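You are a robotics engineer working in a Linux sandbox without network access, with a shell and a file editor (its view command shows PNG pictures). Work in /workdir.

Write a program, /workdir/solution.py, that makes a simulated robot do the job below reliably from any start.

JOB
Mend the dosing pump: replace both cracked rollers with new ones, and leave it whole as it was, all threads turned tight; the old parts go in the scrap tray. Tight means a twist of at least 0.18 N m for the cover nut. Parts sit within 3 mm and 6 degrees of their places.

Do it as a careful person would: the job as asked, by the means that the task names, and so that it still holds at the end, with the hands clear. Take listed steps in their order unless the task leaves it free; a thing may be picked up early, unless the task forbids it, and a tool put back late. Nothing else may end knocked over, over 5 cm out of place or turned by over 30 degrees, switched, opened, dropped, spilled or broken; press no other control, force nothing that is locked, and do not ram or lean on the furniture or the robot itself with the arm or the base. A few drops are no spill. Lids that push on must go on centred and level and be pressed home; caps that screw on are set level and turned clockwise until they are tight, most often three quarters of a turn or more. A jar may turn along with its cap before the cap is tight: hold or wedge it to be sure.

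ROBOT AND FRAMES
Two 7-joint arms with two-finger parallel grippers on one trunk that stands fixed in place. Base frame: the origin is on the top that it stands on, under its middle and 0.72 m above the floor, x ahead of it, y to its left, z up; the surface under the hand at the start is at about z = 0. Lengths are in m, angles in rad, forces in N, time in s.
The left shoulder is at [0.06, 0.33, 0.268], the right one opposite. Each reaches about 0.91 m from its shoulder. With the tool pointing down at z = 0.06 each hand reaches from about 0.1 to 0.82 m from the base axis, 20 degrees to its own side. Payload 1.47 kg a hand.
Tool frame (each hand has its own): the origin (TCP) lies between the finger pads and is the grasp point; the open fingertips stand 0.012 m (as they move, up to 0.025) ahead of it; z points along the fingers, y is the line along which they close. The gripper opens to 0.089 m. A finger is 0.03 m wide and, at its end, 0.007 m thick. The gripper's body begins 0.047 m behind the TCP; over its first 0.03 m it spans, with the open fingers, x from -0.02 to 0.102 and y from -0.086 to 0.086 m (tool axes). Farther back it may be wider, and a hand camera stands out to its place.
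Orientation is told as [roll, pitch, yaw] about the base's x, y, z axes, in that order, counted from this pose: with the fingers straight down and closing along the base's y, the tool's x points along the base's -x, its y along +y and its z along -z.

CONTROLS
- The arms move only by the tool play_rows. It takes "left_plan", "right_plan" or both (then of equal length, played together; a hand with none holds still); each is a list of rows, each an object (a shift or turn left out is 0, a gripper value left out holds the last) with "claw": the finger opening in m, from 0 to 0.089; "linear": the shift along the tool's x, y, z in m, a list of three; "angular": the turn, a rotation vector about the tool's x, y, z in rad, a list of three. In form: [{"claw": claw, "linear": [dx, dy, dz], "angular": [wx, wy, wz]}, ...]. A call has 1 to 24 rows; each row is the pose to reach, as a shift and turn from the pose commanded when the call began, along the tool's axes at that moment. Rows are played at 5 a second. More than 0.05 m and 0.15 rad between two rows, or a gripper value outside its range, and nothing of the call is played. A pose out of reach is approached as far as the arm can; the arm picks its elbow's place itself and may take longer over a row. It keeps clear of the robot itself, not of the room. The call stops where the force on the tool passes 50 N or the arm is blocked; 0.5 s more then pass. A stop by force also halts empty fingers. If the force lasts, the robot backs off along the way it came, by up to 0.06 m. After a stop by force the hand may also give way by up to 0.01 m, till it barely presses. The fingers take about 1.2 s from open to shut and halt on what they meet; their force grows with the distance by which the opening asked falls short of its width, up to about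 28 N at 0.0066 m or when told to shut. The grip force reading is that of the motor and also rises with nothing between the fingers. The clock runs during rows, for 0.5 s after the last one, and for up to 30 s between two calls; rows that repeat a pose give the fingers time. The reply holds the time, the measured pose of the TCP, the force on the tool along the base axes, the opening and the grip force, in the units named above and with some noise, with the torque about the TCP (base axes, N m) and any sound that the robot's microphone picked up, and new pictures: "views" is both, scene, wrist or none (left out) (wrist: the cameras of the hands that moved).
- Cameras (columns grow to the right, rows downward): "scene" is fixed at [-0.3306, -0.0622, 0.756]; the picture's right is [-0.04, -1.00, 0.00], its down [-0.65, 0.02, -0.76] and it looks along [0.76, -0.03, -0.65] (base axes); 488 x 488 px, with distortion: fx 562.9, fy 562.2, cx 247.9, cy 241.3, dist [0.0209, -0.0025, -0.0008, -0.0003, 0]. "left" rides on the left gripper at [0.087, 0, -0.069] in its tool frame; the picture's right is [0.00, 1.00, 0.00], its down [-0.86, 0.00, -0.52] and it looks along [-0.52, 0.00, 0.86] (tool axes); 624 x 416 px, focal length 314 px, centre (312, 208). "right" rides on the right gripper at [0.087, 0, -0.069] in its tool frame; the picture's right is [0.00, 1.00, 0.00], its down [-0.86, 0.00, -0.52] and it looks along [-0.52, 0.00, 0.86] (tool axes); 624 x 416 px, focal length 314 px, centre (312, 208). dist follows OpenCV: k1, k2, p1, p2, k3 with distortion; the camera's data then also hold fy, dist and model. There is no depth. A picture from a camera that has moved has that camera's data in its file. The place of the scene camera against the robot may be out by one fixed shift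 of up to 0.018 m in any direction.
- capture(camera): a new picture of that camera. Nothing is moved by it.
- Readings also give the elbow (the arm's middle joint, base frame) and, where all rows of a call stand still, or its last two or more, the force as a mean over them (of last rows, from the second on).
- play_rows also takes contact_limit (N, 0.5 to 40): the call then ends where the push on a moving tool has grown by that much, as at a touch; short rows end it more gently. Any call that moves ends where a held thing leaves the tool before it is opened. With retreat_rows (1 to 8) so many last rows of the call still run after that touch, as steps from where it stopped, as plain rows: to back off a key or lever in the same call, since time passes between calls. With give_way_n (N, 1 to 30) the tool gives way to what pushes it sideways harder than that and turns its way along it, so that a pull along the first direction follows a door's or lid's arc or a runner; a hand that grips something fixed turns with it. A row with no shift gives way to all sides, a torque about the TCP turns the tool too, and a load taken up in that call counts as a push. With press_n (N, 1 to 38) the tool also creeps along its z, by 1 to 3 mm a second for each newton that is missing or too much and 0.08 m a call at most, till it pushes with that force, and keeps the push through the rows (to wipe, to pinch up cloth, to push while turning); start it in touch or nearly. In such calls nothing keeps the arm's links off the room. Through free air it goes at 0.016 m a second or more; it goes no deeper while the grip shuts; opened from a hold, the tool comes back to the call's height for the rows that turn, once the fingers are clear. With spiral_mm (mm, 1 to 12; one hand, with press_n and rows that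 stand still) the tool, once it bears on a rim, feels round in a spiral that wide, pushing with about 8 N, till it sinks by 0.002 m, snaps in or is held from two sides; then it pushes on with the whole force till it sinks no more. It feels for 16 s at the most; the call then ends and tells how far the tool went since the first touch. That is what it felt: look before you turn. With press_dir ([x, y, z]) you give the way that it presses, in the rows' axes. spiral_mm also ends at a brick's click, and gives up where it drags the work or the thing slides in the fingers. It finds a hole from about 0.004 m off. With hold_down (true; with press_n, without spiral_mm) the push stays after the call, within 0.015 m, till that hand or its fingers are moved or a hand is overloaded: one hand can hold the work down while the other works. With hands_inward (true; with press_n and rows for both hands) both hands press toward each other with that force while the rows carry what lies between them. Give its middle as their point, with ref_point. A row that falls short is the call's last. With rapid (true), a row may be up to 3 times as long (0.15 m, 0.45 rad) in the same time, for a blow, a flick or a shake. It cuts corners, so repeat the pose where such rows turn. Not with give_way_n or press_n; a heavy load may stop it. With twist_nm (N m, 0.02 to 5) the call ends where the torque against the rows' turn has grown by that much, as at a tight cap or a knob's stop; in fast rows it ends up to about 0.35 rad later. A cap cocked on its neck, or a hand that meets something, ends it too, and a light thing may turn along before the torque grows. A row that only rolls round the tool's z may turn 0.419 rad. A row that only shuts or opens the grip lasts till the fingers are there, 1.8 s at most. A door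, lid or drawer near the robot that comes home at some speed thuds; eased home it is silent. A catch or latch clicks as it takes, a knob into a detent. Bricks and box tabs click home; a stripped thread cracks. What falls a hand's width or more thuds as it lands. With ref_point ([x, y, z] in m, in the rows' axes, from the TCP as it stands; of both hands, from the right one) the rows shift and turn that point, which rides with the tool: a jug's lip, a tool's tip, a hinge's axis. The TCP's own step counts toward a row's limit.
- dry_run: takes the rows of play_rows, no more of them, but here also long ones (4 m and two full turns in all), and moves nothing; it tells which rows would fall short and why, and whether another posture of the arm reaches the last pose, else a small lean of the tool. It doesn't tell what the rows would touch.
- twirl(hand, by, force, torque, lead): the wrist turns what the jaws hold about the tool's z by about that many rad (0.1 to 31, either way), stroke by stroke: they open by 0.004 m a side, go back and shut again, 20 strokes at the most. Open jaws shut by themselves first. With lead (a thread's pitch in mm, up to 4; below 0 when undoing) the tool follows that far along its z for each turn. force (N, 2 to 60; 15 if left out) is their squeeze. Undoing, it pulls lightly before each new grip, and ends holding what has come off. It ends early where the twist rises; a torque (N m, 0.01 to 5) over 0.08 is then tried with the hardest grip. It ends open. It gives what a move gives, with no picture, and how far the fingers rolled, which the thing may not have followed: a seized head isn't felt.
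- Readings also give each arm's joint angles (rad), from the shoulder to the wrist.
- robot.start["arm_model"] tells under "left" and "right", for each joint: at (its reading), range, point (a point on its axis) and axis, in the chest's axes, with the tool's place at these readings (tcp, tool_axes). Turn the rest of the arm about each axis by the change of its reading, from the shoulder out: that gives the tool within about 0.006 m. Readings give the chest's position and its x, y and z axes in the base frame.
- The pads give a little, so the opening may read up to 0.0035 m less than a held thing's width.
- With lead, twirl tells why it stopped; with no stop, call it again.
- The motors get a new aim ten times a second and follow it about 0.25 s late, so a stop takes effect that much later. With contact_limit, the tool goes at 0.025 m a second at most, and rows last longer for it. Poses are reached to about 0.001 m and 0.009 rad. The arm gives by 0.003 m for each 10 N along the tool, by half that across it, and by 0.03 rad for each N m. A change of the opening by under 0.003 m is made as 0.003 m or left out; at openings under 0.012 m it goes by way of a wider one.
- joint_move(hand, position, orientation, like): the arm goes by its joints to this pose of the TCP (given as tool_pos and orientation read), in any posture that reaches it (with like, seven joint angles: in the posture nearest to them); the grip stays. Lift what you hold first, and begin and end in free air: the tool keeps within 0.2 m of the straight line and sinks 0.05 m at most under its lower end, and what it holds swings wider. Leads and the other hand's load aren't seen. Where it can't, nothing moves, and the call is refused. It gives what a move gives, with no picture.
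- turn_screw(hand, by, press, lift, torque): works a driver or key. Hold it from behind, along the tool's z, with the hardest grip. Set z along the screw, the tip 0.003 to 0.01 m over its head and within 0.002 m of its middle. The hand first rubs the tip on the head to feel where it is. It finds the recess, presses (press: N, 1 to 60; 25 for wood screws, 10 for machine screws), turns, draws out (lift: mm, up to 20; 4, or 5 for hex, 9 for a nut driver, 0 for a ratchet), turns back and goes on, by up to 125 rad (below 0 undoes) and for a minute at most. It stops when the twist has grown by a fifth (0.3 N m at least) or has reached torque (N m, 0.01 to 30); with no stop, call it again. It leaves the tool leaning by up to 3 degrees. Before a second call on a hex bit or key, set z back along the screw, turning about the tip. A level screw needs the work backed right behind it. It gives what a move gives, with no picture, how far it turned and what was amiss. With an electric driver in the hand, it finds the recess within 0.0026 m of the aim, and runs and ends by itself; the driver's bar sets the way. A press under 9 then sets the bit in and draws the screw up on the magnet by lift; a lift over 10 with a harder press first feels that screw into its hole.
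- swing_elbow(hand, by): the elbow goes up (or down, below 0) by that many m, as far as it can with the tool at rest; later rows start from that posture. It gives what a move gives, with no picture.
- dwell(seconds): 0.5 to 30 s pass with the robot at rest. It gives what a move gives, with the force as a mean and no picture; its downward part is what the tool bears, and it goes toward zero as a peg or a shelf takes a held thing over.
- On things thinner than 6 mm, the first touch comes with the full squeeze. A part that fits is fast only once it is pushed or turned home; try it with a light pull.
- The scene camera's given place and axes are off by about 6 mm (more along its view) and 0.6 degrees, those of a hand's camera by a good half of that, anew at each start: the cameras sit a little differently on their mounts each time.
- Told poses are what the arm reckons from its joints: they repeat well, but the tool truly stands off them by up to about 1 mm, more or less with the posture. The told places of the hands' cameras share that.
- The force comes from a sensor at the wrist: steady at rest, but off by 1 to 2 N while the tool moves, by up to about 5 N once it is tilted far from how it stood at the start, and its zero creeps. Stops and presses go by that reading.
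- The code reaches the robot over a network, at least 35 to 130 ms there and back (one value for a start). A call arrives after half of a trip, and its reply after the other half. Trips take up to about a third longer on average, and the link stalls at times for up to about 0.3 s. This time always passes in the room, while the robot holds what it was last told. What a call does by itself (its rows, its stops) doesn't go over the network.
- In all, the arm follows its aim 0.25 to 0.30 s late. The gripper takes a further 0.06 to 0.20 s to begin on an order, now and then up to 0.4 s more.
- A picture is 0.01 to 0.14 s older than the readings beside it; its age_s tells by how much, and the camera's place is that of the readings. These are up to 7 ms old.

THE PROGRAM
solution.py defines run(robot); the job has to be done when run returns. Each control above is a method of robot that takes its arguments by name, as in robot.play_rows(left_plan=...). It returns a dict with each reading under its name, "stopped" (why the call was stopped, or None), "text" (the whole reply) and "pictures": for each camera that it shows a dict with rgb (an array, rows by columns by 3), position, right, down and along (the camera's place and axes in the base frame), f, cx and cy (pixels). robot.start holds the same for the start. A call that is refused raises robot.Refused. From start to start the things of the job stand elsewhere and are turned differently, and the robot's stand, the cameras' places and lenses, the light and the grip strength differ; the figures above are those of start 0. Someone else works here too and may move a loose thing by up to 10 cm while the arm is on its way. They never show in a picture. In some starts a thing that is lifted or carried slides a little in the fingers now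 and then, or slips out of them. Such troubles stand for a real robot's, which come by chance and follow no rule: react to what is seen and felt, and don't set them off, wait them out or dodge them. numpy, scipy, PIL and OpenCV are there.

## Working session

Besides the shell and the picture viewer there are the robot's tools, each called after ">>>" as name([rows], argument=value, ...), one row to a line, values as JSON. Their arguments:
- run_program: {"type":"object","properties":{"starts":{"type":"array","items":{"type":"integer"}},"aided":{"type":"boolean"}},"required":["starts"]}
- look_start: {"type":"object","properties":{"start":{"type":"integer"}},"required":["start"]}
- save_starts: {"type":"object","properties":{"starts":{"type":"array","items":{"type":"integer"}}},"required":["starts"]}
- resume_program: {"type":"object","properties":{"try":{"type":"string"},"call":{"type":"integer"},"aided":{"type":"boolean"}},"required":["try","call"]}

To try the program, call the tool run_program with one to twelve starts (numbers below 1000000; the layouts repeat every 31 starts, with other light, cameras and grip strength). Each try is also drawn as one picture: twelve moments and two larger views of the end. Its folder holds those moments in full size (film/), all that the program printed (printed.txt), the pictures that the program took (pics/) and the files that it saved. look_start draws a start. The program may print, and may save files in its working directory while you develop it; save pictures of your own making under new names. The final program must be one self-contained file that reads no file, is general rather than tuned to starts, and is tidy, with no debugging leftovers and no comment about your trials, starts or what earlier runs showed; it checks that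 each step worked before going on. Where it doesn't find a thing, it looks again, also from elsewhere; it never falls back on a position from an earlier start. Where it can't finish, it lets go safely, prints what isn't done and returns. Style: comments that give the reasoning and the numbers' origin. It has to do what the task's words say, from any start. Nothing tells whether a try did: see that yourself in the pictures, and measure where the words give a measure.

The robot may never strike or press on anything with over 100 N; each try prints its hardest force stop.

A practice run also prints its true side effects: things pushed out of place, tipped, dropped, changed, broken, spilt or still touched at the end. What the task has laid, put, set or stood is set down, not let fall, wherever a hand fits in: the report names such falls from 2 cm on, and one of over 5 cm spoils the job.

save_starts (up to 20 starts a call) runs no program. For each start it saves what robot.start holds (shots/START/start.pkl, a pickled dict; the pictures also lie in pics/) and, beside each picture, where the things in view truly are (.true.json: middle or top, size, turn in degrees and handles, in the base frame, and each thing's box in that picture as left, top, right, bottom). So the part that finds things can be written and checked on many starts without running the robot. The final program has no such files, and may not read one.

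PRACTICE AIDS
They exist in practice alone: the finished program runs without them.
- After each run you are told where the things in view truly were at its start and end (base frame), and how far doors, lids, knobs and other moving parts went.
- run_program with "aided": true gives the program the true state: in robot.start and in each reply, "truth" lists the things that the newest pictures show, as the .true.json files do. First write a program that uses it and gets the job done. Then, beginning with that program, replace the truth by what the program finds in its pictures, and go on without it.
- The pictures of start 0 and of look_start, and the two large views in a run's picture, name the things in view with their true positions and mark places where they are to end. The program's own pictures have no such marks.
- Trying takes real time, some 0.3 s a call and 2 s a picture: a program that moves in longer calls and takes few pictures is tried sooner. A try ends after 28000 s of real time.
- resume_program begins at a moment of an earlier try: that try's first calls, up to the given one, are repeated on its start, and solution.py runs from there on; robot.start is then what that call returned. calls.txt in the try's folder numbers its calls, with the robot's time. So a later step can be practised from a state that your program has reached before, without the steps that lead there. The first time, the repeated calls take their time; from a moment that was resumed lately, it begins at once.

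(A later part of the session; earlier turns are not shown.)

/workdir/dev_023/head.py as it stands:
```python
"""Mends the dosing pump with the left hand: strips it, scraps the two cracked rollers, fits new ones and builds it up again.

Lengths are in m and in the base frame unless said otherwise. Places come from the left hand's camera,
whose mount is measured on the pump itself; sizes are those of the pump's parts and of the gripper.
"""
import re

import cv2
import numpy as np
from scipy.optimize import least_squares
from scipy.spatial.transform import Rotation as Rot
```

```bash
cd /workdir && wc -l dev/*.py && cat build.sh && cat dev/head.py dev/motion.py
```

```text
   116 dev/astray.py
   189 dev/bench.py
    38 dev/data.py
   126 dev/debug.py
    16 dev/e1.py
    27 dev/e2.py
    46 dev/e3.py
    31 dev/e4.py
    19 dev/e5.py
    21 dev/e6.py
    13 dev/e7.py
   927 dev/flow.py
    25 dev/guard.py
    14 dev/head.py
    58 dev/lib0.py
     1 dev/lim.py
   252 dev/motion.py
   121 dev/parts.py
   206 dev/vision.py
  2246 total
#!/bin/bash
# build.sh [clean] [extra.py]
cd /workdir
if [ "$1" = clean ]; then cat dev/{head,motion,vision,parts,astray,bench,flow}.py > solution.py
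else cat dev/{head,motion,vision,parts,astray,bench,flow}.py $1 dev/debug.py > solution.py; fi
python3 -c "exec(open('solution.py').read())" && wc -l solution.py
"""Mends the dosing pump: strips it, scraps the two cracked rollers, fits new ones and builds it up again.

One hand does the work and the other keeps out of its way. Places come from the working hand's camera,
whose mount is measured on the pump itself; sizes are those of the pump's parts and of the gripper.
Lengths are in m and in the base frame unless said otherwise.
"""
import re
from itertools import islice, product
from typing import NamedTuple

import cv2
import numpy as np
from scipy.optimize import least_squares
from scipy.spatial.transform import Rotation as Rot


# ---------------------------------------------------------------- the arms

WRIST_END = 2.8  # the last joint goes to 3.05 rad either way


class Failure(Exception):
    """A step that did not work and that its caller may try again or give up."""


class NoWay(Failure):
    """The arm cannot get to any of the poses asked."""


def wrap(a):
    return (a + np.pi) % (2 * np.pi) - np.pi


def unit(angle):
    return np.array([np.cos(angle), np.sin(angle)])


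def at(xy, z):
    return np.array([xy[0], xy[1], z], float)


UPRIGHT = np.diag([-1.0, 1.0, -1.0])  # the tool's axes at zero roll, pitch and yaw


class Pose(NamedTuple):
    """A place of the TCP with an orientation as the robot tells it."""

    place: np.ndarray
    yaw: float
    pitch: float = 0.0
    roll: float = 0.0

    @classmethod
    def of(cls, place, axes):
        return cls(place, *Rot.from_matrix(axes @ UPRIGHT).as_euler("xyz")[::-1])

    @property
    def axes(self):
        """The tool's axes, as columns."""
        return Rot.from_euler("xyz", [self.roll, self.pitch, self.yaw]).as_matrix() @ UPRIGHT

    def moved_to(self, place):
        return self._replace(place=place)

    def at_height(self, z):
        return self.moved_to(at(self.place, z))

    def backed(self, distance):
        return self.moved_to(self.place - distance * self.axes[:, 2])


class Arm:
    """One arm, moved by absolute poses."""

    def __init__(self, robot, side):
        self.robot, self.side = robot, side
        self.sign = 1 if side == "left" else -1
        self.shoulder = np.array(robot.start["arm_model"][side]["point"][0][:2], float)
        self.reply = robot.start
        self.gains, self.mount = None, np.zeros(6)  # of its camera: white balance and the error of its told pose
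        self.heard = ""
        self.forget_aim()

    def read(self, name):
        return np.array(self.reply[self.side + "_" + name], float)

    @property
    def pose(self):
        return Pose(self.read("tool_pos"), *self.read("orientation")[::-1])

    @property
    def aimed(self):
        """The commanded pose, from which rows count."""
        return Pose.of(self.aim, self.aim_axes)

    @property
    def width(self):
        return float(self.read("grip_width"))

    @property
    def joints(self):
        return self.read("joint angles")

    @property
    def wrist(self):
        """The last joint's angle, mirrored for the right arm; it grows with the yaw."""
        return self.sign * float(self.joints[6])

    def forget_aim(self):
        """No reply tells the commanded pose; after a stop it is the measured one."""
        self.aim, self.aim_axes, self.samples = self.pose.place, self.pose.axes, 1

    def bearing(self, p):
        return np.arctan2(p[1] - self.shoulder[1], p[0] - self.shoulder[0])

    def wrist_for(self, pose):
        """The last joint's angle (mirrored for the right arm) in this pose, with the elbow up."""
        return wrap(pose.yaw - self.bearing(pose.place) - np.pi)

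    def with_wrist(self, place, wrist):
        """The upright pose at a place that has the last joint at this angle."""
        return Pose(place, wrap(self.bearing(place) + np.pi + wrist))

    def within_reach(self, pose):
        """The pose, drawn toward the shoulder if the arm would have to be stretched for it.

        By the arm's model, upper arm and forearm span 0.65 m from a height of 0.268 m,
        and the wrist lies 0.25 m behind the TCP and 0.076 m to the shoulder's side of it.
        """
        wrist = pose.backed(0.25).place
        most = 0.076 + np.sqrt(max(0.635 ** 2 - (wrist[2] - 0.268) ** 2, 0))
        excess = max(np.linalg.norm(wrist[:2] - self.shoulder) - most, 0)
        return pose.moved_to(pose.place - at(unit(self.bearing(pose.place)) * excess, 0))

    def mend_posture(self):
        """Over many moves the elbow drifts sideways and down; up, it is clear of the room and the wrist keeps its range."""
        try:
            if self.joints[3] < 0.45:  # the elbow is stretched at 0.4 rad, and beyond that it bends the wrong way
                self.repose(self.aim - at(0.08 * unit(self.bearing(self.aim)), 0))
            elif abs(self.joints[2]) > 0.7:
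                self.reply = self.robot.swing_elbow(hand=self.side, by=0.15)
                self.forget_aim()
        except self.robot.Refused:
            pass  # the posture stays, and each move is tried dry before it is made

    def repose(self, place, flipped=False):
        """Goes to a place by the joints, elbow up and wrist in mid-range.

        With the first and third joints half round (flipped), the hand is the same but the shoulder bulges the other way.
        """
        bearing = float(self.bearing(place))
        like = [min(bearing + np.pi, 3.0), 0.3, -3.0] if flipped else [bearing, 0.0, 0.0]
        self.reply = self.robot.joint_move(hand=self.side, position=place.tolist(), like=like + [1.7, 0.0, 1.7, 0.0],
                                           orientation=[0.0, 0.0, wrap(bearing + np.pi)])
        self.forget_aim()

    def rows_to(self, poses, claw=None):
        """Rows for these poses; turns of more than half a round stay continuous."""
        rows, before = [], np.zeros(3)
        for pose in poses:
            turn = Rot.from_matrix(self.aim_axes.T @ pose.axes).as_rotvec()
            size = np.linalg.norm(turn)
            if size > 1e-6:
                turn = min((turn * (1 + k * 2 * np.pi / size) for k in (0, -1, 1)),
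                           key=lambda t: np.linalg.norm(t - before))
            before = turn
            rows.append({"linear": (self.aim_axes.T @ (pose.place - self.aim)).tolist(), "angular": turn.tolist()})
            if claw is not None:
                rows[-1]["claw"] = float(np.clip(claw, 0, 0.089))
        return rows

    def path(self, stops, step, turn_step):
        """Poses along straight lines through the stops. The hand turns the way round that the last joint allows."""
        here, angles = self.aim, np.array(self.aimed[1:])
        wrist = self.wrist + wrap(self.wrist_for(self.aimed) - self.wrist)
        poses = []
        for stop in stops:
            change = self.wrist_for(stop) - wrist
            if abs(wrap(change)) < 0.3:  # near the joint's end a small turn must not become a whole round
                change = wrap(change)
            yaw = angles[0] + change + wrap(self.bearing(stop.place) - self.bearing(here))
            shift, turn = stop.place - here, np.array([yaw, stop.pitch, stop.roll]) - angles
            count = int(max(1, np.ceil(np.linalg.norm(shift) / step), np.ceil(np.linalg.norm(turn) / turn_step)))
            poses += [Pose(here + shift * k / count, *(angles + turn * k / count)) for k in range(1, count + 1)]
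            here, angles, wrist = stop.place, angles + turn, wrist + change
        return poses

    def short_rows(self, rows):
        """The numbers (from 1) of the rows that the arm could not follow; nothing moves."""
        try:
            text = self.robot.dry_run(**{self.side + "_plan": rows})["text"]
        except self.robot.Refused:
            return [1]
        listed = re.search(r"fall short: rows? ([^(]*)", text)
        return [int(n) for n in re.findall(r"\d+", listed.group(1))] if listed else []

    def trial(self, stops):
        """Whether the arm could follow these stops from where it is, and whether it would get to the last."""
        for step in (0.05, 0.1, 0.2, 0.5):  # as finely as the 24 rows of a call allow
            poses = self.path(stops, step, 5 * step)
            if len(poses) <= 24:
                break
        short = self.short_rows(self.rows_to(poses))
        return not short, len(poses) not in short

    def send(self, rows, **options):
        self.reply = self.robot.play_rows(**{self.side + "_plan": rows}, **options)
        self.heard += " ".join(re.findall(r"heard:.*", self.reply["text"]))
        return self.reply["stopped"]

    def play(self, poses, claw=None, **options):
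        """One call. Returns why it stopped, or None."""
        self.send(self.rows_to(poses, claw), **options)
        short = "out of reach" in self.reply["text"]
        if self.reply["stopped"] or short or "press_n" in options:
            self.forget_aim()
        else:
            # Each pose is missed by a new 0.4 mm or so: the mean miss is the error of our own aim.
            self.aim, self.aim_axes = poses[-1].place, poses[-1].axes
            self.samples = min(self.samples + 1, 5)
            self.aim = self.aim + (self.pose.place - self.aim) / self.samples
            miss = Rot.from_matrix(self.pose.axes @ self.aim_axes.T).as_rotvec()
            self.aim_axes = Rot.from_rotvec(miss / self.samples).as_matrix() @ self.aim_axes
        if short:
            raise NoWay("the %s arm cannot get to %s" % (self.side, np.round(poses[-1].place, 3)))
        return self.reply["stopped"]

    def follow(self, stops, claw=None, step=0.035, **options):
        poses = self.path(stops, step, 0.14)
        for k in range(0, len(poses), 24):
            stopped = self.play(poses[k:k + 24], claw, **options)
            if stopped:
                return stopped
        return None

    def grip(self, width):
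        """Sets the opening with the hand at rest."""
        self.send([{"claw": float(np.clip(width, 0, 0.089))}])
        return self.width

    def press(self, force, rows, **options):
        """Pushes along the fingers with that force for so many rows."""
        self.send([{}] * rows, press_n=force, **options)
        self.forget_aim()

    @staticmethod
    def roll_rows(angle, lead, step):
        angles = np.linspace(0, angle, max(1, int(np.ceil(abs(angle) / step))) + 1)[1:].tolist()
        return [{"angular": [0, 0, a], "linear": [0, 0, lead * a / (2 * np.pi)]} for a in angles]

    def roll(self, angle, lead=0.0, **options):
        """Turns clockwise about the fingers' axis and follows a thread of that lead. Returns the angle made."""
        rows, wrist = self.roll_rows(angle, lead, 0.41), self.wrist
        if self.send(rows, **options) or "out of reach" in self.reply["text"]:
            self.forget_aim()
            return wrist - self.wrist
        self.aim = self.aim + self.aim_axes @ rows[-1]["linear"]
        self.aim_axes = self.aim_axes @ Rot.from_rotvec(rows[-1]["angular"]).as_matrix()
        return angle

    def free_roll(self, way):
        """How far the hand could roll from here, clockwise for way 1, before the wrist ends or the robot is in the way."""
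        angle = way * max(WRIST_END + way * self.wrist, 0.01)
        rows = self.roll_rows(angle, 0.0, 0.25)
        short = self.short_rows(rows)
        return angle * max(min(short) - 2, 0) / len(rows) if short else angle
```

```bash
cd /workdir && cat dev/vision.py
```

```text
# ---------------------------------------------------------------- pictures

def turned(yaw):
    c, s = np.cos(yaw), np.sin(yaw)
    return np.array([[c, -s, 0], [s, c, 0], [0, 0, 1.0]])


def circle(radius, z, n=36):
    a = np.arange(n) * 2 * np.pi / n
    return np.column_stack([radius * np.cos(a), radius * np.sin(a), np.full(n, z)])


def cylinder(radius, height, bevel=0.001):
    """Rim points of an upright cylinder whose top centre is the origin."""
    return np.vstack([circle(radius - bevel, 0), circle(radius, -bevel), circle(radius, -height)])


def block(half_x, half_y, height, bevel=0.001):
    """Corner points of a block whose top centre is the origin."""
    signs = [(1, 1), (1, -1), (-1, -1), (-1, 1)]
    layers = [(bevel, bevel, 0.0)] + [(a, b, z) for z in (-bevel, -height) for a, b in ((bevel, 0), (0, bevel))]
    return np.array([[sx * (half_x - a), sy * (half_y - b), z] for a, b, z in layers for sx, sy in signs])


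def skin(sections, count=6, rounding=0.0):
    """Rings of points, 7 mm apart, round a body whose cross-sections are (z, x from, x to, y from, y to)."""
    sections = np.array(sorted(sections), float)
    levels = np.union1d(np.arange(sections[0, 0], sections[-1, 0], 0.007).round(4), sections[:, 0])
    x0, x1, y0, y1 = (np.interp(levels, sections[:, 0], sections[:, k])[:, None] for k in range(1, 5))
    ring = np.array([(a, b) for a in np.linspace(-1, 1, count) for b in np.linspace(-1, 1, count) if 1 in (abs(a), abs(b))])
    a, b = (ring * (1 - rounding + rounding / np.linalg.norm(ring, axis=1, keepdims=True)) + 1).T / 2
    return np.dstack([x0 + a * (x1 - x0), y0 + b * (y1 - y0), levels[:, None] + 0 * a])


def disc(radius):
    return cv2.getStructuringElement(cv2.MORPH_ELLIPSE, (2 * radius + 1,) * 2)


def blurred(image, sigma):
    return cv2.GaussianBlur(image, (0, 0), sigma)


def ring_values(image, radius):
    """For each pixel the image's twelve values on a ring round it, least first."""
    return np.sort([np.roll(image, tuple(np.round(p[:2]).astype(int)), (0, 1)) for p in circle(radius, 0, 12)], axis=0)


def peaks(image, least):
    """The pixels (column, row) of an image's peaks, highest first."""
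    found = (image > least) & (image == cv2.dilate(image, np.ones((15, 15), np.uint8)))
    return np.argwhere(found)[np.argsort(-image[found]), ::-1]


# Edges are sought in differences of channels: blur moves no edge in these.
TINTS = {"dark": (-1 / 3, -1 / 3, -1 / 3), "white": (1 / 3, 1 / 3, 1 / 3), "red": (1, -0.5, -0.5),
         "green": (-0.25, 1, -0.25), "blue": (-0.5, -0.5, 1), "brown": (0, 1, -1)}


def weights(tint):
    """The channels' weights for how much of a colour a pixel has or, for "not green" and the like, lacks."""
    return np.array(TINTS[tint.split()[-1]]) * (-1 if tint.startswith("not ") else 1)


def white_balance(picture):
    """Channel gains that take the cast out: what is bright here (bench, card, robot) is grey or white."""
    rgb = np.asarray(picture["rgb"], np.float32)[::4, ::4, :3].reshape(-1, 3)
    rgb = rgb[rgb.max(1) < 250] + 1
    bright = rgb[rgb.min(1) > np.percentile(rgb.min(1), 55)]
    return (1 / np.median(bright / bright.mean(1, keepdims=True), axis=0)).astype(np.float32)


class View:
    """A picture of the hand's camera. `mount` (shift and turn, camera axes) corrects the told camera pose."""

    def __init__(self, picture, gains, mount, fingers=()):
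        self.rgb = np.asarray(picture["rgb"], np.float32)[..., :3] * gains
        self.soft, self.light = blurred(self.rgb, 0.7), self.rgb.mean(2)
        self.told_place = np.array(picture["position"], float)
        self.told_axes = Rot.from_matrix(np.column_stack([picture[k] for k in ("right", "down", "along")])).as_matrix()
        self.focal = float(picture["f"])
        self.centre = np.array([picture["cx"], picture["cy"]], float)
        self.set_mount(mount)
        self.open = ~self.covered(fingers, 4)

    def set_mount(self, mount):
        self.place = self.told_place + self.told_axes @ mount[:3]
        self.axes = self.told_axes @ Rot.from_rotvec(mount[3:]).as_matrix()

    def project(self, points):
        local = (np.asarray(points, float) - self.place) @ self.axes
        return local[..., :2] / np.maximum(local[..., 2:], 0.01) * self.focal + self.centre

    def on_plane(self, pixel, z):
        """Where the rays through these pixels meet the level plane at height z."""
        flat = (np.asarray(pixel, float) - self.centre) / self.focal
        ray = np.concatenate([flat, np.ones_like(flat[..., :1])], -1) @ self.axes.T
        return self.place + ray * (z - self.place[2]) / np.minimum(ray[..., 2:], -1e-3)

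    def inside(self, pixel, border=2):
        rows, columns = self.rgb.shape[:2]
        return ((pixel >= border) & (pixel <= np.array([columns, rows]) - 1 - border)).all(-1)

    def covered(self, bodies, margin):
        """The mask of the pixels that these convex bodies (arrays of points) cover."""
        mask = np.zeros(self.rgb.shape[:2], np.uint8)
        for points in bodies:
            hull = cv2.convexHull(self.project(points).round().astype(np.int32))
            cv2.fillConvexPoly(mask, hull, 1)
            cv2.polylines(mask, [hull], True, 1, 2 * margin + 1)
        return mask > 0

    def sample(self, image, pixel):
        """The image's values at pixels given as an array of (rows, columns, 2); 0 outside of it."""
        return cv2.remap(np.asarray(image, np.float32), np.clip(pixel, -1e4, 1e4).astype(np.float32), None, cv2.INTER_LINEAR)

    def at_points(self, image, points):
        return self.sample(image, self.project(np.reshape(points, (1, -1, 3))))[0]

    def background(self, image):
        """The median of a channel over a quarter of the picture's width round each pixel, without the fingers."""
        filled = np.clip(np.where(self.open, image, np.median(image[self.open])), 0, 255).astype(np.uint8)
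        small = cv2.resize(filled, None, fx=0.125, fy=0.125, interpolation=cv2.INTER_AREA)
        return cv2.resize(cv2.medianBlur(small, 21), image.shape[::-1]).astype(np.float32)

    def mask(self, colour):
        """The pixels of a colour, by ratios of channels, so that the exposure does not matter.

        Blue to green is 2 on the handle and 1.2 on the mat; red to green is 3.4 on cap and tray
        and 1.6 on an old roller; a nut has half the blue of the mat or bench round it.
        """
        r, g, b = np.moveaxis(blurred(self.rgb, 0.8) + 3, -1, 0)
        if colour in ("dark", "black"):
            grey = np.maximum(np.abs(b - r), np.abs(g - r)) < 0.15 * b + 6
            return grey & (b < (0.8 if colour == "dark" else 0.5) * self.background(b))
        return {"blue": (b > 1.6 * g) & (b > 2.2 * r),
                "red": (r > 2 * g) & (r > 2 * b),
                "green": (g > 1.5 * r) & (g > 1.25 * b),
                "brown": (r > 1.25 * g) & (r < 2.4 * g) & (g > 1.2 * b),
                "mat": (b > 1.22 * r) & (b < 2.2 * r) & (b > 1.08 * g) & (g > r),
                "white": (b < 1.2 * r) & (r < 1.2 * b) & (g < 1.15 * r) & (r < 1.15 * g)}[colour]

    def bare_bench(self):
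        """The pixels that look like bare mat or top, and those of them that surely are: they border on the mat.

        Shadows change by under 3 % a pixel, edges by more. A white card is half again as bright as the top.
        """
        light = blurred(self.light, 1.3) + 10
        smooth = self.open & (cv2.dilate(np.hypot(*np.gradient(np.log(light))), disc(1)) < 0.03)
        mat = cv2.morphologyEx((self.mask("mat") & smooth).astype(np.uint8), cv2.MORPH_OPEN, disc(3)) > 0
        grey = self.mask("white") & smooth & (light < 255)
        border = grey & (cv2.dilate(mat.astype(np.uint8), disc(14)) > 0)
        if not border.any():
            return mat | grey, mat
        grey &= light < 1.25 * np.median(light[border])
        labels = cv2.connectedComponents(grey.astype(np.uint8), connectivity=4)[1]
        touch = np.bincount(labels[border & grey], minlength=labels.max() + 1)
        return mat | grey, mat | (grey & (touch[labels] > 30))

    def blobs(self, mask, least):
        """Pixel lists (column, row) of the mask's connected patches, largest first."""
        _, labels, stats, _ = cv2.connectedComponentsWithStats((mask & self.open).astype(np.uint8))
        order = [k for k in 1 + np.argsort(-stats[1:, 4]) if stats[k, 4] >= least]
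        return [np.argwhere(labels == k)[:, ::-1].astype(float) for k in order[:25]]


OUTLINE_POINTS = 80


def outline_edges(view, shape, place, axes, tint, reach):
    """Looks for the edge of a convex shape up to `reach` pixels from where it should be; with no tint, for any change.

    Returns the outline's points (in the shape's frame), the pixels found for them, the outward
    normals, and how many of the outline's points were in sight.
    """
    pixel = view.project(place + shape @ axes.T)
    hull = cv2.convexHull(pixel.astype(np.float32), returnPoints=False)[:, 0]
    corners = pixel[hull]
    sides = np.roll(corners, -1, 0) - corners
    lengths = np.linalg.norm(sides, axis=1) + 1e-9
    ends = np.cumsum(lengths)
    along = (np.arange(OUTLINE_POINTS) + 0.5) * ends[-1] / OUTLINE_POINTS
    side = np.searchsorted(ends, along)
    share = ((along - ends[side] + lengths[side]) / lengths[side])[:, None]
    points = shape[hull[side]] * (1 - share) + shape[np.roll(hull, -1)[side]] * share
    normals = sides[side][:, ::-1] * [1, -1] / lengths[side, None]
    start = view.project(place + points @ axes.T)
    normals *= np.sign(((start - corners.mean(0)) * normals).sum(1))[:, None]
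    steps = np.arange(-reach - 1.5, reach + 1.51, 0.5)
    profile = view.sample(view.soft, start[:, None] + steps[None, :, None] * normals[:, None])
    fall = profile[:, :-4] - profile[:, 4:]
    fall = fall @ weights(tint) if tint else np.linalg.norm(fall, axis=2) / np.sqrt(3)
    steps = steps[2:-2]
    # Of two edges on a line the nearer one wins unless the other is far stronger.
    best = np.clip(np.argmax(fall * np.exp(-0.5 * (steps / reach) ** 2), axis=1), 1, len(steps) - 2)
    a, b, c = (fall[np.arange(len(best)), best + k] for k in (-1, 0, 1))
    offset = steps[best] + 0.5 * np.clip(0.5 * (a - c) / np.minimum(a - 2 * b + c, -1e-3), -1, 1)
    in_sight = view.inside(start, reach + 2) & (view.sample(view.open, start[None])[0] > 0.5)
    good = in_sight & (b > max(4.0, 0.2 * np.percentile(b, 70)))
    return points[good], (start + offset[:, None] * normals)[good], normals[good], in_sight.sum()


def edge_misses(view, edges, place, axes):
    points, pixel, normals, _ = edges
    return ((view.project(place + points @ axes.T) - pixel) * normals).sum(1)
```

```bash
cd /workdir && cat dev/parts.py dev/astray.py
```

```text
# ---------------------------------------------------------------- the parts and how they are found

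TIP = 0.025  # how far the nearly shut fingertips stand ahead of the TCP
MAT = 0.003  # the mat's thickness


class Kind:
    """A kind of thing. Its place is the centre of its top, its heading that of its length.

    half: half length and width of what is seen and gripped (one number: a radius); height: of that;
    hold: the TCP's height over the top in a grip; base: half length, half width and height of a
    body under it; holes: their places along its length, and radii; blind: whether it has a hole in
    its underside alone. The sizes are those of this pump model, in m.
    """

    def __init__(self, colour, half, height, hold=0.0, base=None, holes=(), blind=False):
        self.colour, self.height, self.hold, self.base, self.blind = colour, height, hold, base, blind
        self.ways_up = (1,) if blind or base else (1, -1)
        self.round = np.isscalar(half)
        self.half = np.broadcast_to(half, 2).astype(float)
        self.width = 2 * self.half[1]
        self.tall = height + (base[2] if base else 0)
        self.radius = half if self.round else float(np.hypot(*(base or half)[:2]))
        self.shape = cylinder(half, height) if self.round else block(*half, height)
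        # Its outside, which must not hit anything on the way.
        x, y = (base or self.half)[:2]
        self.skin = skin([(-self.tall, -x, x, -y, y), (-height if base else 0, -x, x, -y, y)], 9, self.round).reshape(-1, 3)
        self.outlines = [(self.shape, colour)]
        self.face = [(circle(half, 0) if self.round else block(*half, 0, 0), None)]
        self.face += [(circle(radius, 0) + [along, 0, 0], "dark") for along, radius in holes]
        if holes:  # a white side has the grey of the bench, a green one lies in shadow; top and holes always stand out
            self.outlines = [(circle(half, 0) if self.round else block(*half, 0, 0), colour)]
            self.outlines += [(circle(radius, 0) + [along, 0, 0], "not " + colour) for along, radius in holes]


# Each hold leaves the fingertips 1 to 3 mm over what lies under the part or, for a roller, beside it.
NUT = Kind("dark", 0.013, 0.018, hold=0.010, blind=True)
COVER = Kind("blue", (0.0275, 0.006), 0.016, hold=0.012, base=(0.063, 0.074, 0.058))
CAP = Kind("red", 0.009, 0.013, hold=0.014, blind=True)
BAR = Kind("green", (0.030, 0.010), 0.010, hold=0.0165, holes=[(-0.0205, 0.0031), (0, 0.0046), (0.0205, 0.0031)])
OLD_ROLLER = Kind("brown", 0.009, 0.024, hold=0.0125)
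NEW_ROLLER = Kind("white", 0.009, 0.024, hold=0.0125, holes=[(0, 0.0038)])
TRAY = Kind("red", (0.075, 0.060), 0.030)


class Sighting:
    """Where a thing was seen; share is the part of its outline that lay on an edge of the picture."""

    def __init__(self, top, yaw, share):
        self.top, self.yaw, self.share = top, yaw, share


def settle(view, kind, top, yaw, reaches=(7, 4, 3)):
    """Slides and turns the model at its height until its outlines lie on the picture's edges."""
    start = x = np.array([top[0], top[1], yaw] + [0.0] * len(kind.outlines))
    # Weak pulls fix what the edges leave free. Each outline may be a little fat or thin all round.
    pulls = np.array([30, 30, 1e3 if kind.round else 1] + [2] * len(kind.outlines))
    for reach in reaches:
        edges = [outline_edges(view, shape, at(x, top[2]), turned(x[2]), tint, reach) for shape, tint in kind.outlines]

        def misses(x):
            return np.concatenate([edge_misses(view, found, at(x, top[2]), turned(x[2])) + fat
                                   for found, fat in zip(edges, x[3:])])

        x = least_squares(lambda x: np.concatenate([misses(x), (x - start) * pulls]), x, loss="soft_l1",
                          f_scale=reach / 6, x_scale=[1e-3, 1e-3, 1e-2] + [1] * len(edges)).x
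    in_sight = sum(max(found[3], 0.5 * OUTLINE_POINTS) for found in edges)
    return Sighting(at(x, top[2]), x[2], (np.abs(misses(x)) < 1.0).sum() / in_sight)


def mat_share(view, kind, place):
    """How much of the floor round a thing's foot is the blue mat rather than the grey bench."""
    ring = at(place, 0) + circle(kind.radius + 0.008, 0)
    mat, grey = (view.at_points(view.mask(colour), ring).sum() for colour in ("mat", "white"))
    return mat / max(mat + grey, 1)


def ring_places(view):
    """Where a white ring of a roller's size, with a dark bore and darker round it, lies at a roller's height."""
    top = NEW_ROLLER.tall + MAT / 2
    steps = np.arange(-0.33, 0.33, 0.001)
    middle = view.on_plane(view.centre - [0, 60], top)
    grid = np.dstack(np.meshgrid(middle[0] + steps, middle[1] + steps, [top]))
    pixel = view.project(grid)
    light = np.log(blurred(view.sample(view.light, pixel), 0.8) + 10)
    ring, outside = ring_values(light, 6.3), ring_values(light, 13)
    score = np.minimum(0.5 * (ring[1] - blurred(light, 1.0)), ring[4] - outside[8])
    score *= (view.sample(view.open & view.mask("white"), pixel) > 0.5) & view.inside(pixel, 6)
    return [grid[row, column] for column, row in peaks(score, 0.04)[:8]]


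def sightings(view, kind, floor=None):
    """All things of a kind that stand on the bench in this picture; floor is the height under them, if it is known."""
    guesses = []
    if kind is NEW_ROLLER:
        guesses = [(place, 0.0) for place in ring_places(view)]
    else:
        top = kind.tall + MAT / 2
        # On the mat a nut's top may shine; on the brighter bench its shadow is dark as well.
        colours = ("dark", "black") if kind is NUT else (kind.colour,)
        for pixels in (blob for colour in colours for blob in view.blobs(view.mask(colour), 25)):
            flat = view.on_plane(pixels, top - kind.height / 2)[:, :2]
            box = cv2.boxPoints(cv2.minAreaRect((flat * 1000).astype(np.float32))) / 1000
            length = max(box[1] - box[0], box[2] - box[1], key=np.linalg.norm)
            place, yaw = at(box.mean(0), top), np.arctan2(length[1], length[0])
            area = cv2.contourArea(cv2.convexHull(view.project(place + kind.shape @ turned(yaw).T).astype(np.float32)))
            if 0.5 * area < len(pixels) < 1.5 * area:
                guesses.append((place, yaw))
    found = []
    for place, yaw in guesses:
        # A pixel covers more ground from afar; the search must not jump to the next edge of a small thing.
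        pixels_across = kind.width * view.focal / np.linalg.norm(place - view.place)
        reaches = np.clip(pixels_across * np.array([0.12, 0.07, 0.04]), 2, 10)
        under = MAT * (mat_share(view, kind, place) > 0.33) if floor is None else floor  # the thing hides some of the mat
        top = view.on_plane(view.project(place), kind.tall + under)
        seen = settle(view, kind, top, yaw, reaches)
        if seen.share > (0.8 if kind is NEW_ROLLER else 0.55):  # bolts and print make 0.75 of a roller's outline
            found.append(seen)
    return found


# ---------------------------------------------------------------- parts that lie anyhow

class Lie(NamedTuple):
    """How a part lies: the middle of what is seen of it, its axes, and how well that suits the pictures (up to 2)."""

    middle: np.ndarray
    axes: np.ndarray
    merit: float = 0.0

    @property
    def tilt(self):
        return np.arccos(np.clip(self.axes[2, 2], -1, 1))

    def points(self, shape, kind):
        """The points of a shape whose origin is the centre of the part's top."""
        return self.middle + (shape + [0, 0, kind.height / 2]) @ self.axes.T

    def upside_down(self):
        return self._replace(axes=self.axes * [1, -1, -1])

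    def facing(self, view):
        """The cosine between the part's top and the way to the camera."""
        return self.axes[:, 2] @ (view.place - self.middle) / np.linalg.norm(view.place - self.middle)


def likeness(view, kind):
    """For each pixel, from 0 to 1, how much it has the part's colour."""
    if kind is not NEW_ROLLER:
        return view.mask(kind.colour).astype(np.float32)
    light = np.log(view.light + 10)  # its lit side is a fifth brighter than the bench, at the least
    return view.mask("white") * np.clip(6 * (light - np.log(view.background(view.light) + 10)), 0, 1)


def patches(view, kind, distance):
    """For each pixel, how much it is the middle of a patch of the part's colour and size that stands by itself."""
    scale = view.focal / distance
    image = blurred(likeness(view, kind) * view.open, 0.5 * scale * np.sqrt(kind.half.prod()))
    return image - ring_values(image, 1.8 * scale * kind.half[0])[9]


def attitudes(kind):
    """Ways that a part may lie, close enough together for a fit to get from one of them to the truth."""
    yaws = lambda count: np.arange(count) * np.pi / count
    if kind.round:
        angles = [(0, 0)] + [(np.pi / 2, yaw) for yaw in yaws(6)] + [(0.7, 2 * yaw) for yaw in yaws(4)]
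    else:
        angles = [(tilt, yaw) for tilt in (0, np.pi / 2) for yaw in yaws(8)]
    return [Rot.from_euler("xz", pair).as_matrix() for pair in angles]


class Examination:
    """Works out how a part lies from some pictures of it."""

    def __init__(self, views, kind):
        self.views, self.kind = views, kind
        self.images = [blurred(likeness(view, kind), 1.5) for view in views]

    def nestled(self, lie):
        """The lie, shifted by up to 12 mm so that most of the body has the part's colour."""
        steps = np.linspace(-0.012, 0.012, 9)
        shifts = np.stack(np.meshgrid(steps, steps, steps), -1).reshape(-1, 3)
        points = shifts[:, None] + 0.1 * lie.middle + 0.9 * lie.points(self.kind.shape[::3], self.kind)
        score = sum(view.sample(image, view.project(points)).mean(1) for view, image in zip(self.views, self.images))
        return lie._replace(middle=lie.middle + shifts[np.argmax(score - 10 * np.linalg.norm(shifts, axis=1))])

    def filled(self, lie):
        """How much more of the part's colour lies within its outline than in a band round it."""
        shares, body = [], [lie.points(self.kind.shape, self.kind)]
        for view, image in zip(self.views, self.images):
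            inner, outer = view.covered(body, 0), view.covered(body, 6)
            shares.append((2 * image[inner].sum() - image[outer].sum()) / max(inner.sum(), 1))
        return np.mean(shares)

    def fitted(self, lie, reaches):
        """Shifts and turns the model freely until its outline, and that of an end in sight, lie on the pictures' edges."""
        kind, half = self.kind, np.array([0, 0, self.kind.height / 2])
        moved = lambda x: (lie.middle + x[:3], Rot.from_rotvec(x[3:]).as_matrix() @ lie.axes)
        for reach in reaches:
            edges = []
            for view in self.views:
                outlines, facing = [(kind.shape + half, None)], lie.facing(view)
                if abs(facing) > 0.3:
                    outlines += [(shape + np.sign(facing) * half, tint) for shape, tint in kind.face]
                edges += [(view, outline_edges(view, shape, lie.middle, lie.axes, tint, reach)) for shape, tint in outlines]
            misses = lambda pose: np.concatenate([edge_misses(view, found, *pose) for view, found in edges])
            x = least_squares(lambda x: np.concatenate([misses(moved(x)), x * [100, 100, 100, 3, 3, 3]]), np.zeros(6),
                              loss="soft_l1", f_scale=reach / 6, x_scale=[1e-3] * 3 + [0.1] * 3, max_nfev=8).x
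            lie = Lie(*moved(x))
        share = (np.abs(misses(lie[:2])) < 1.0).sum() / sum(max(found[3], 0.5 * OUTLINE_POINTS) for _, found in edges)
        return lie._replace(merit=share + self.filled(lie))

    def best(self, starts, reach):
        """The best lie that fits from these starts lead to; they may be off by `reach` pixels."""
        merit = lambda lie: lie.merit
        rough = sorted((self.fitted(lie, (reach, 0.6 * reach)) for lie in starts), key=merit)
        return max((self.fitted(lie, (max(0.5 * reach, 3), 3, 3)) for lie in rough[-4:]), key=merit)

    def hollow(self, lie):
        """From 1 if the top shows a dark hole in its middle to -1 if it is plain; 0 if it is not in sight."""
        votes = [0.0]
        for view in self.views:
            if lie.facing(view) > 0.2:
                middle, rim = (view.at_points(view.light + 5, lie.points(circle(radius, 0), self.kind))
                               for radius in (0.002, 0.7 * self.kind.radius))
                votes.append(np.clip(5 * (0.8 - np.percentile(middle, 30) / np.median(rim)), -1, 1))
        return max(votes, key=abs)

    def top_up(self, lie):
        """Gives the name of top to the closed end of a nut or cap, and to the upper side of any other part."""
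        if self.kind.blind:
            wrong = self.hollow(lie) > self.hollow(lie.upside_down())
        else:
            wrong = lie.axes[2, 2] < 0
        return lie.upside_down() if wrong else lie
```

```bash
cd /workdir && cat dev/bench.py
```

```text
# ---------------------------------------------------------------- the pump

class Pump:
    """The pump's frame: its origin lies between the studs, u runs along them and v toward the closed end."""

    STUD, ROTOR, PIN = 0.062, 0.010, 0.0205  # the studs' u, the rotor's v, the roller pins' u
    WALL = 0.39  # its bench stands against a wall, this far behind it
    # The fixed pieces as (u, v, half length, half width, top), mirrored in u: housing, feet, hose tails, tube block,
    # the tube with its wall in four pieces, rotor shaft, pins and studs.
    PIECES = [(0, 0, 0.077, 0.074, 0.051), (0, 0, 0.100, 0.012, 0.012), (0.053, -0.083, 0.005, 0.010, 0.032),
              (0, -0.046, 0.040, 0.007, 0.075), (0.037, -0.012, 0.008, 0.040, 0.070), (0.030, 0.033, 0.008, 0.009, 0.070),
              (0.019, 0.043, 0.008, 0.008, 0.070), (0, 0.047, 0.014, 0.008, 0.070), (0, ROTOR, 0.004, 0.004, 0.096),
              (PIN, ROTOR, 0.003, 0.003, 0.086), (STUD, 0, 0.006, 0.006, 0.121)]

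    def __init__(self, place, yaw):
        self.place, self.yaw = np.array(place[:2], float), float(yaw)

    def point(self, u, v, z):
        return at(self.place + u * unit(self.yaw) + v * unit(self.yaw + np.pi / 2), z)

    def local(self, p):
        return (np.asarray(p)[..., :2] - self.place) @ turned(self.yaw)[:2, :2]

    def wall(self):
        """The wall, with 3 cm for the wrist and forearm, which are wider than the hand."""
        return Solid(self.point(0, self.WALL + 0.47, 2.0), self.yaw, (2.0, 0.5))

    def marks(self):
        """What shows best on the closed pump, as (kind, top, heading): the two nuts and the cover's handle."""
        return [(NUT, self.point(-self.STUD, 0, 0.127), 0.0), (NUT, self.point(self.STUD, 0, 0.127), 0.0),
                (COVER, self.point(0, 0, 0.125), self.yaw + np.pi / 2)]

    def facing(self, views):
        """Above 0 if the frame is the right way round: the black wall bends at +v, the white tube block lies at -v."""
        wall = [(0.044 * np.cos(a), self.ROTOR + 0.044 * np.sin(a), 0.0615) for a in np.linspace(0.6, np.pi - 0.6, 15)]
        tube_block = [(u, -0.0455, 0.075) for u in np.linspace(-0.034, 0.034, 15)]
        score = 0.0
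        for view in views:
            light = np.log(view.light + 10)
            for points, sign in ((wall, -1), (tube_block, 1)):
                sides = [np.array([self.point(u, way * v, z) for u, v, z in points]) for way in (1, -1)]
                if all(view.inside(view.project(side)).all() for side in sides):
                    # Glare on the cover only brightens, so the darker part of the line tells.
                    here, opposite = (np.percentile(view.at_points(light, side), 30) for side in sides)
                    score += sign * (here - opposite)
        return score


def fit_pump(views, pump, mount, mount_play, reaches):
    """Fits the pump's frame, and the camera's mount within `mount_play` times its usual error, to the marks' outlines.

    Seen from opposite sides, an error of the mount shifts the pump in opposite ways; so the two can be told apart.
    Returns the pump, the mount and the least share of a mark's outline that was found.
    """
    x = np.concatenate([pump.place, [pump.yaw], mount, [0.0, 0.0]])
    spread = mount_play * np.array([0.003] * 3 + [0.006] * 3)
    for reach in reaches:
        edges = []
        for view in views:
            view.set_mount(x[3:9])
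            edges.append([outline_edges(view, kind.shape, top, turned(yaw), kind.colour, reach)
                          for kind, top, yaw in Pump(x, x[2]).marks()])

        def by_mark(x):
            for view in views:
                view.set_mount(x[3:9])
            return [np.concatenate([edge_misses(view, found[k], top, turned(yaw)) for view, found in zip(views, edges)])
                    + x[9 + (kind is COVER)] for k, (kind, top, yaw) in enumerate(Pump(x, x[2]).marks())]

        x = least_squares(lambda x: np.concatenate(by_mark(x) + [2 * (x[3:9] - mount) / spread, x[9:]]), x, loss="soft_l1",
                          f_scale=reach / 6, x_scale=[1e-3, 1e-3, 1e-2, *spread / 3, 1, 1]).x
    share = min((np.abs(misses) < 1.5).sum() for misses in by_mark(x)) / (OUTLINE_POINTS * len(views))
    return Pump(x, x[2]), x[3:9], share


def spot_pump(view):
    """The closed pump, roughly and perhaps the wrong way round: a blue handle with a black nut on either side."""
    for pixels in view.blobs(view.mask("blue"), 60)[:3]:
        flat = view.on_plane(pixels, 0.117)[:, :2]
        spreads, ways = np.linalg.eigh(np.cov(flat.T))
        if not 0.04 < np.sqrt(12 * spreads[1]) < 0.08:  # the length of a strip with that spread
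            continue
        light = blurred(view.rgb[..., 2], 3)
        guesses = [Pump(flat.mean(0), np.arctan2(ways[1, 0], ways[0, 0]) + d) for d in np.linspace(-0.4, 0.4, 17)]
        guess = min(guesses, key=lambda p: view.at_points(light, [p.point(u, 0, 0.12) for u in (-p.STUD, p.STUD)]).sum())
        pump, _, share = fit_pump([view], guess, np.zeros(6), 0.3, (7, 4, 3))
        if share > 0.45:
            return pump
    return None


# ---------------------------------------------------------------- what is in the way

# The hand in the tool frame, as the other hand's camera shows it. A finger's y counts from its pad. Knuckles and
# camera are drawn out backward, to take in the room that they sweep on the last 45 mm of the way to a grip.
FINGER = skin([(TIP, -0.015, 0.015, 0, 0.008), (0.008, -0.015, 0.015, 0, 0.012), (-0.008, -0.016, 0.016, 0, 0.018),
               (-0.025, -0.017, 0.017, 0, 0.026), (-0.041, -0.013, 0.013, 0, 0.052), (-0.09, -0.012, 0.012, 0, 0.052)])
PALM = np.vstack([piece.reshape(-1, 3) for piece in (
    skin([(-0.047, -0.024, 0.024, -0.052, 0.052), (-0.06, -0.027, 0.027, -0.057, 0.057),
          (-0.16, -0.04, 0.04, -0.05, 0.05), (-0.22, -0.05, 0.05, -0.05, 0.05)], 9, 0.6),
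    skin([(-0.064, 0.088, 0.101, -0.016, 0.016), (-0.08, 0.068, 0.111, -0.016, 0.016),
          (-0.13, 0.036, 0.112, -0.016, 0.016)], 5),
    skin([(-0.081, -0.059, -0.03, -0.019, 0.019), (-0.16, -0.059, -0.03, -0.019, 0.019)], 4))])


def fingers(opening):
    return [(FINGER + [0, opening / 2, 0]) * [1, side, 1] for side in (-1, 1)]


def finger_bodies(opening):
    """What the hand's camera sees of the fingers, as convex pieces in the tool frame."""
    return [rings[k:k + 2].reshape(-1, 3) for rings in fingers(opening) for k in range(len(rings) - 1)
            if rings[k, 0, 2] > -0.05]


def hand_points(opening):
    return np.vstack([finger.reshape(-1, 3) for finger in fingers(opening)] + [PALM])


class Solid:
    """An upright block with rounded corners that reaches from the bench up to `top`."""

    def __init__(self, top, yaw, half, rounding=0.0):
        self.top, self.yaw, self.half, self.rounding = np.array(top, float), yaw, np.array(half[:2], float), rounding

    @property
    def height(self):
        return self.top[2]

    def beside(self, points):
        """Level distance of points from its sides; below 0 inside."""
        out = np.abs((points[..., :2] - self.top[:2]) @ turned(self.yaw)[:2, :2]) - self.half + self.rounding
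        return np.linalg.norm(np.maximum(out, 0), axis=-1) + np.minimum(out.max(-1), 0) - self.rounding

    def distance(self, points):
        beside, above = self.beside(points), points[..., 2] - self.top[2]
        return np.hypot(np.maximum(beside, 0), np.maximum(above, 0)) + np.minimum(np.maximum(beside, above), 0)

    def corners(self):
        return self.top + block(*self.half, self.top[2], 0) @ turned(self.yaw).T


class BenchMap:
    """The bench round the robot in 5 mm cells: where it was seen bare, and where something unknown stands."""

    CELL, LOW, HIGH = 0.005, np.array([-0.2, -0.7]), np.array([0.9, 0.8])
    height = 0.28  # that of the highest thing on it

    def __init__(self, views, solids, pump):
        xs, ys = (np.arange(low, high, self.CELL) for low, high in zip(self.LOW, self.HIGH))
        self.cells = np.dstack(np.meshgrid(xs, ys, [0.0]))
        seen, plain, bare = np.zeros((3,) + self.cells.shape[:2], bool)
        for view in views:
            pixel = view.project(self.cells)
            sight = view.open & ~view.covered([solid.corners() for solid in solids], 5)
            valid = view.inside(pixel, 5) & (view.sample(sight, pixel) > 0.9)
            valid &= np.linalg.norm(self.cells - view.place, axis=2) < 0.7
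            seen |= valid
            for cells, pixels in zip((plain, bare), view.bare_bench()):
                cells |= valid & (view.sample(pixels, pixel) > 0.9)
        # Thin lines, as the mat's edge, and specks are no obstacle.
        coarse = lambda mask, how: cv2.morphologyEx(mask.astype(np.uint8), how, disc(4)) > 0
        free, clutter = coarse(bare, cv2.MORPH_CLOSE), coarse(seen & ~plain, cv2.MORPH_OPEN)
        self.even_room, self.room, self.in_clutter = self.depth(bare), self.depth(free), self.depth(clutter)
        # Behind the pump stands the leaflet, whose blank margin looks like bench: there only the surely bare counts as free.
        doubtful = (pump.local(self.cells)[..., 1] > 0.1) & ~free
        doubtful &= np.min([solid.beside(self.cells) for solid in solids], axis=0) > 0.03
        unknown = clutter | coarse(doubtful, cv2.MORPH_OPEN)
        self.in_unknown = self.depth(unknown) - self.depth(~unknown)

    def depth(self, mask):
        return cv2.distanceTransform(mask.astype(np.uint8), cv2.DIST_L2, 5) * self.CELL

    def least_under(self, image, foot):
        """For each cell, the image's least value under a solid that stands there."""
        count = int(np.hypot(*foot.half) / self.CELL) + 1
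        steps = np.arange(-count, count + 1) * self.CELL
        return cv2.erode(image.astype(np.float32), (foot.beside(np.dstack(np.meshgrid(steps, steps))) < 0).astype(np.uint8))

    def look_up(self, image, points):
        index = np.round((np.asarray(points)[..., :2] - self.LOW) / self.CELL).astype(int)
        return image[np.clip(index[..., 1], 0, image.shape[0] - 1), np.clip(index[..., 0], 0, image.shape[1] - 1)]

    def distance(self, points):
        """Distance from unknown things, taken to rise twice as steeply as they go in (a propped card: 1.4)."""
        slope = (points[..., 2] - 0.02 - 2 * self.look_up(self.in_unknown, points)) / np.sqrt(5)
        return np.maximum(slope, points[..., 2] - self.height)
```

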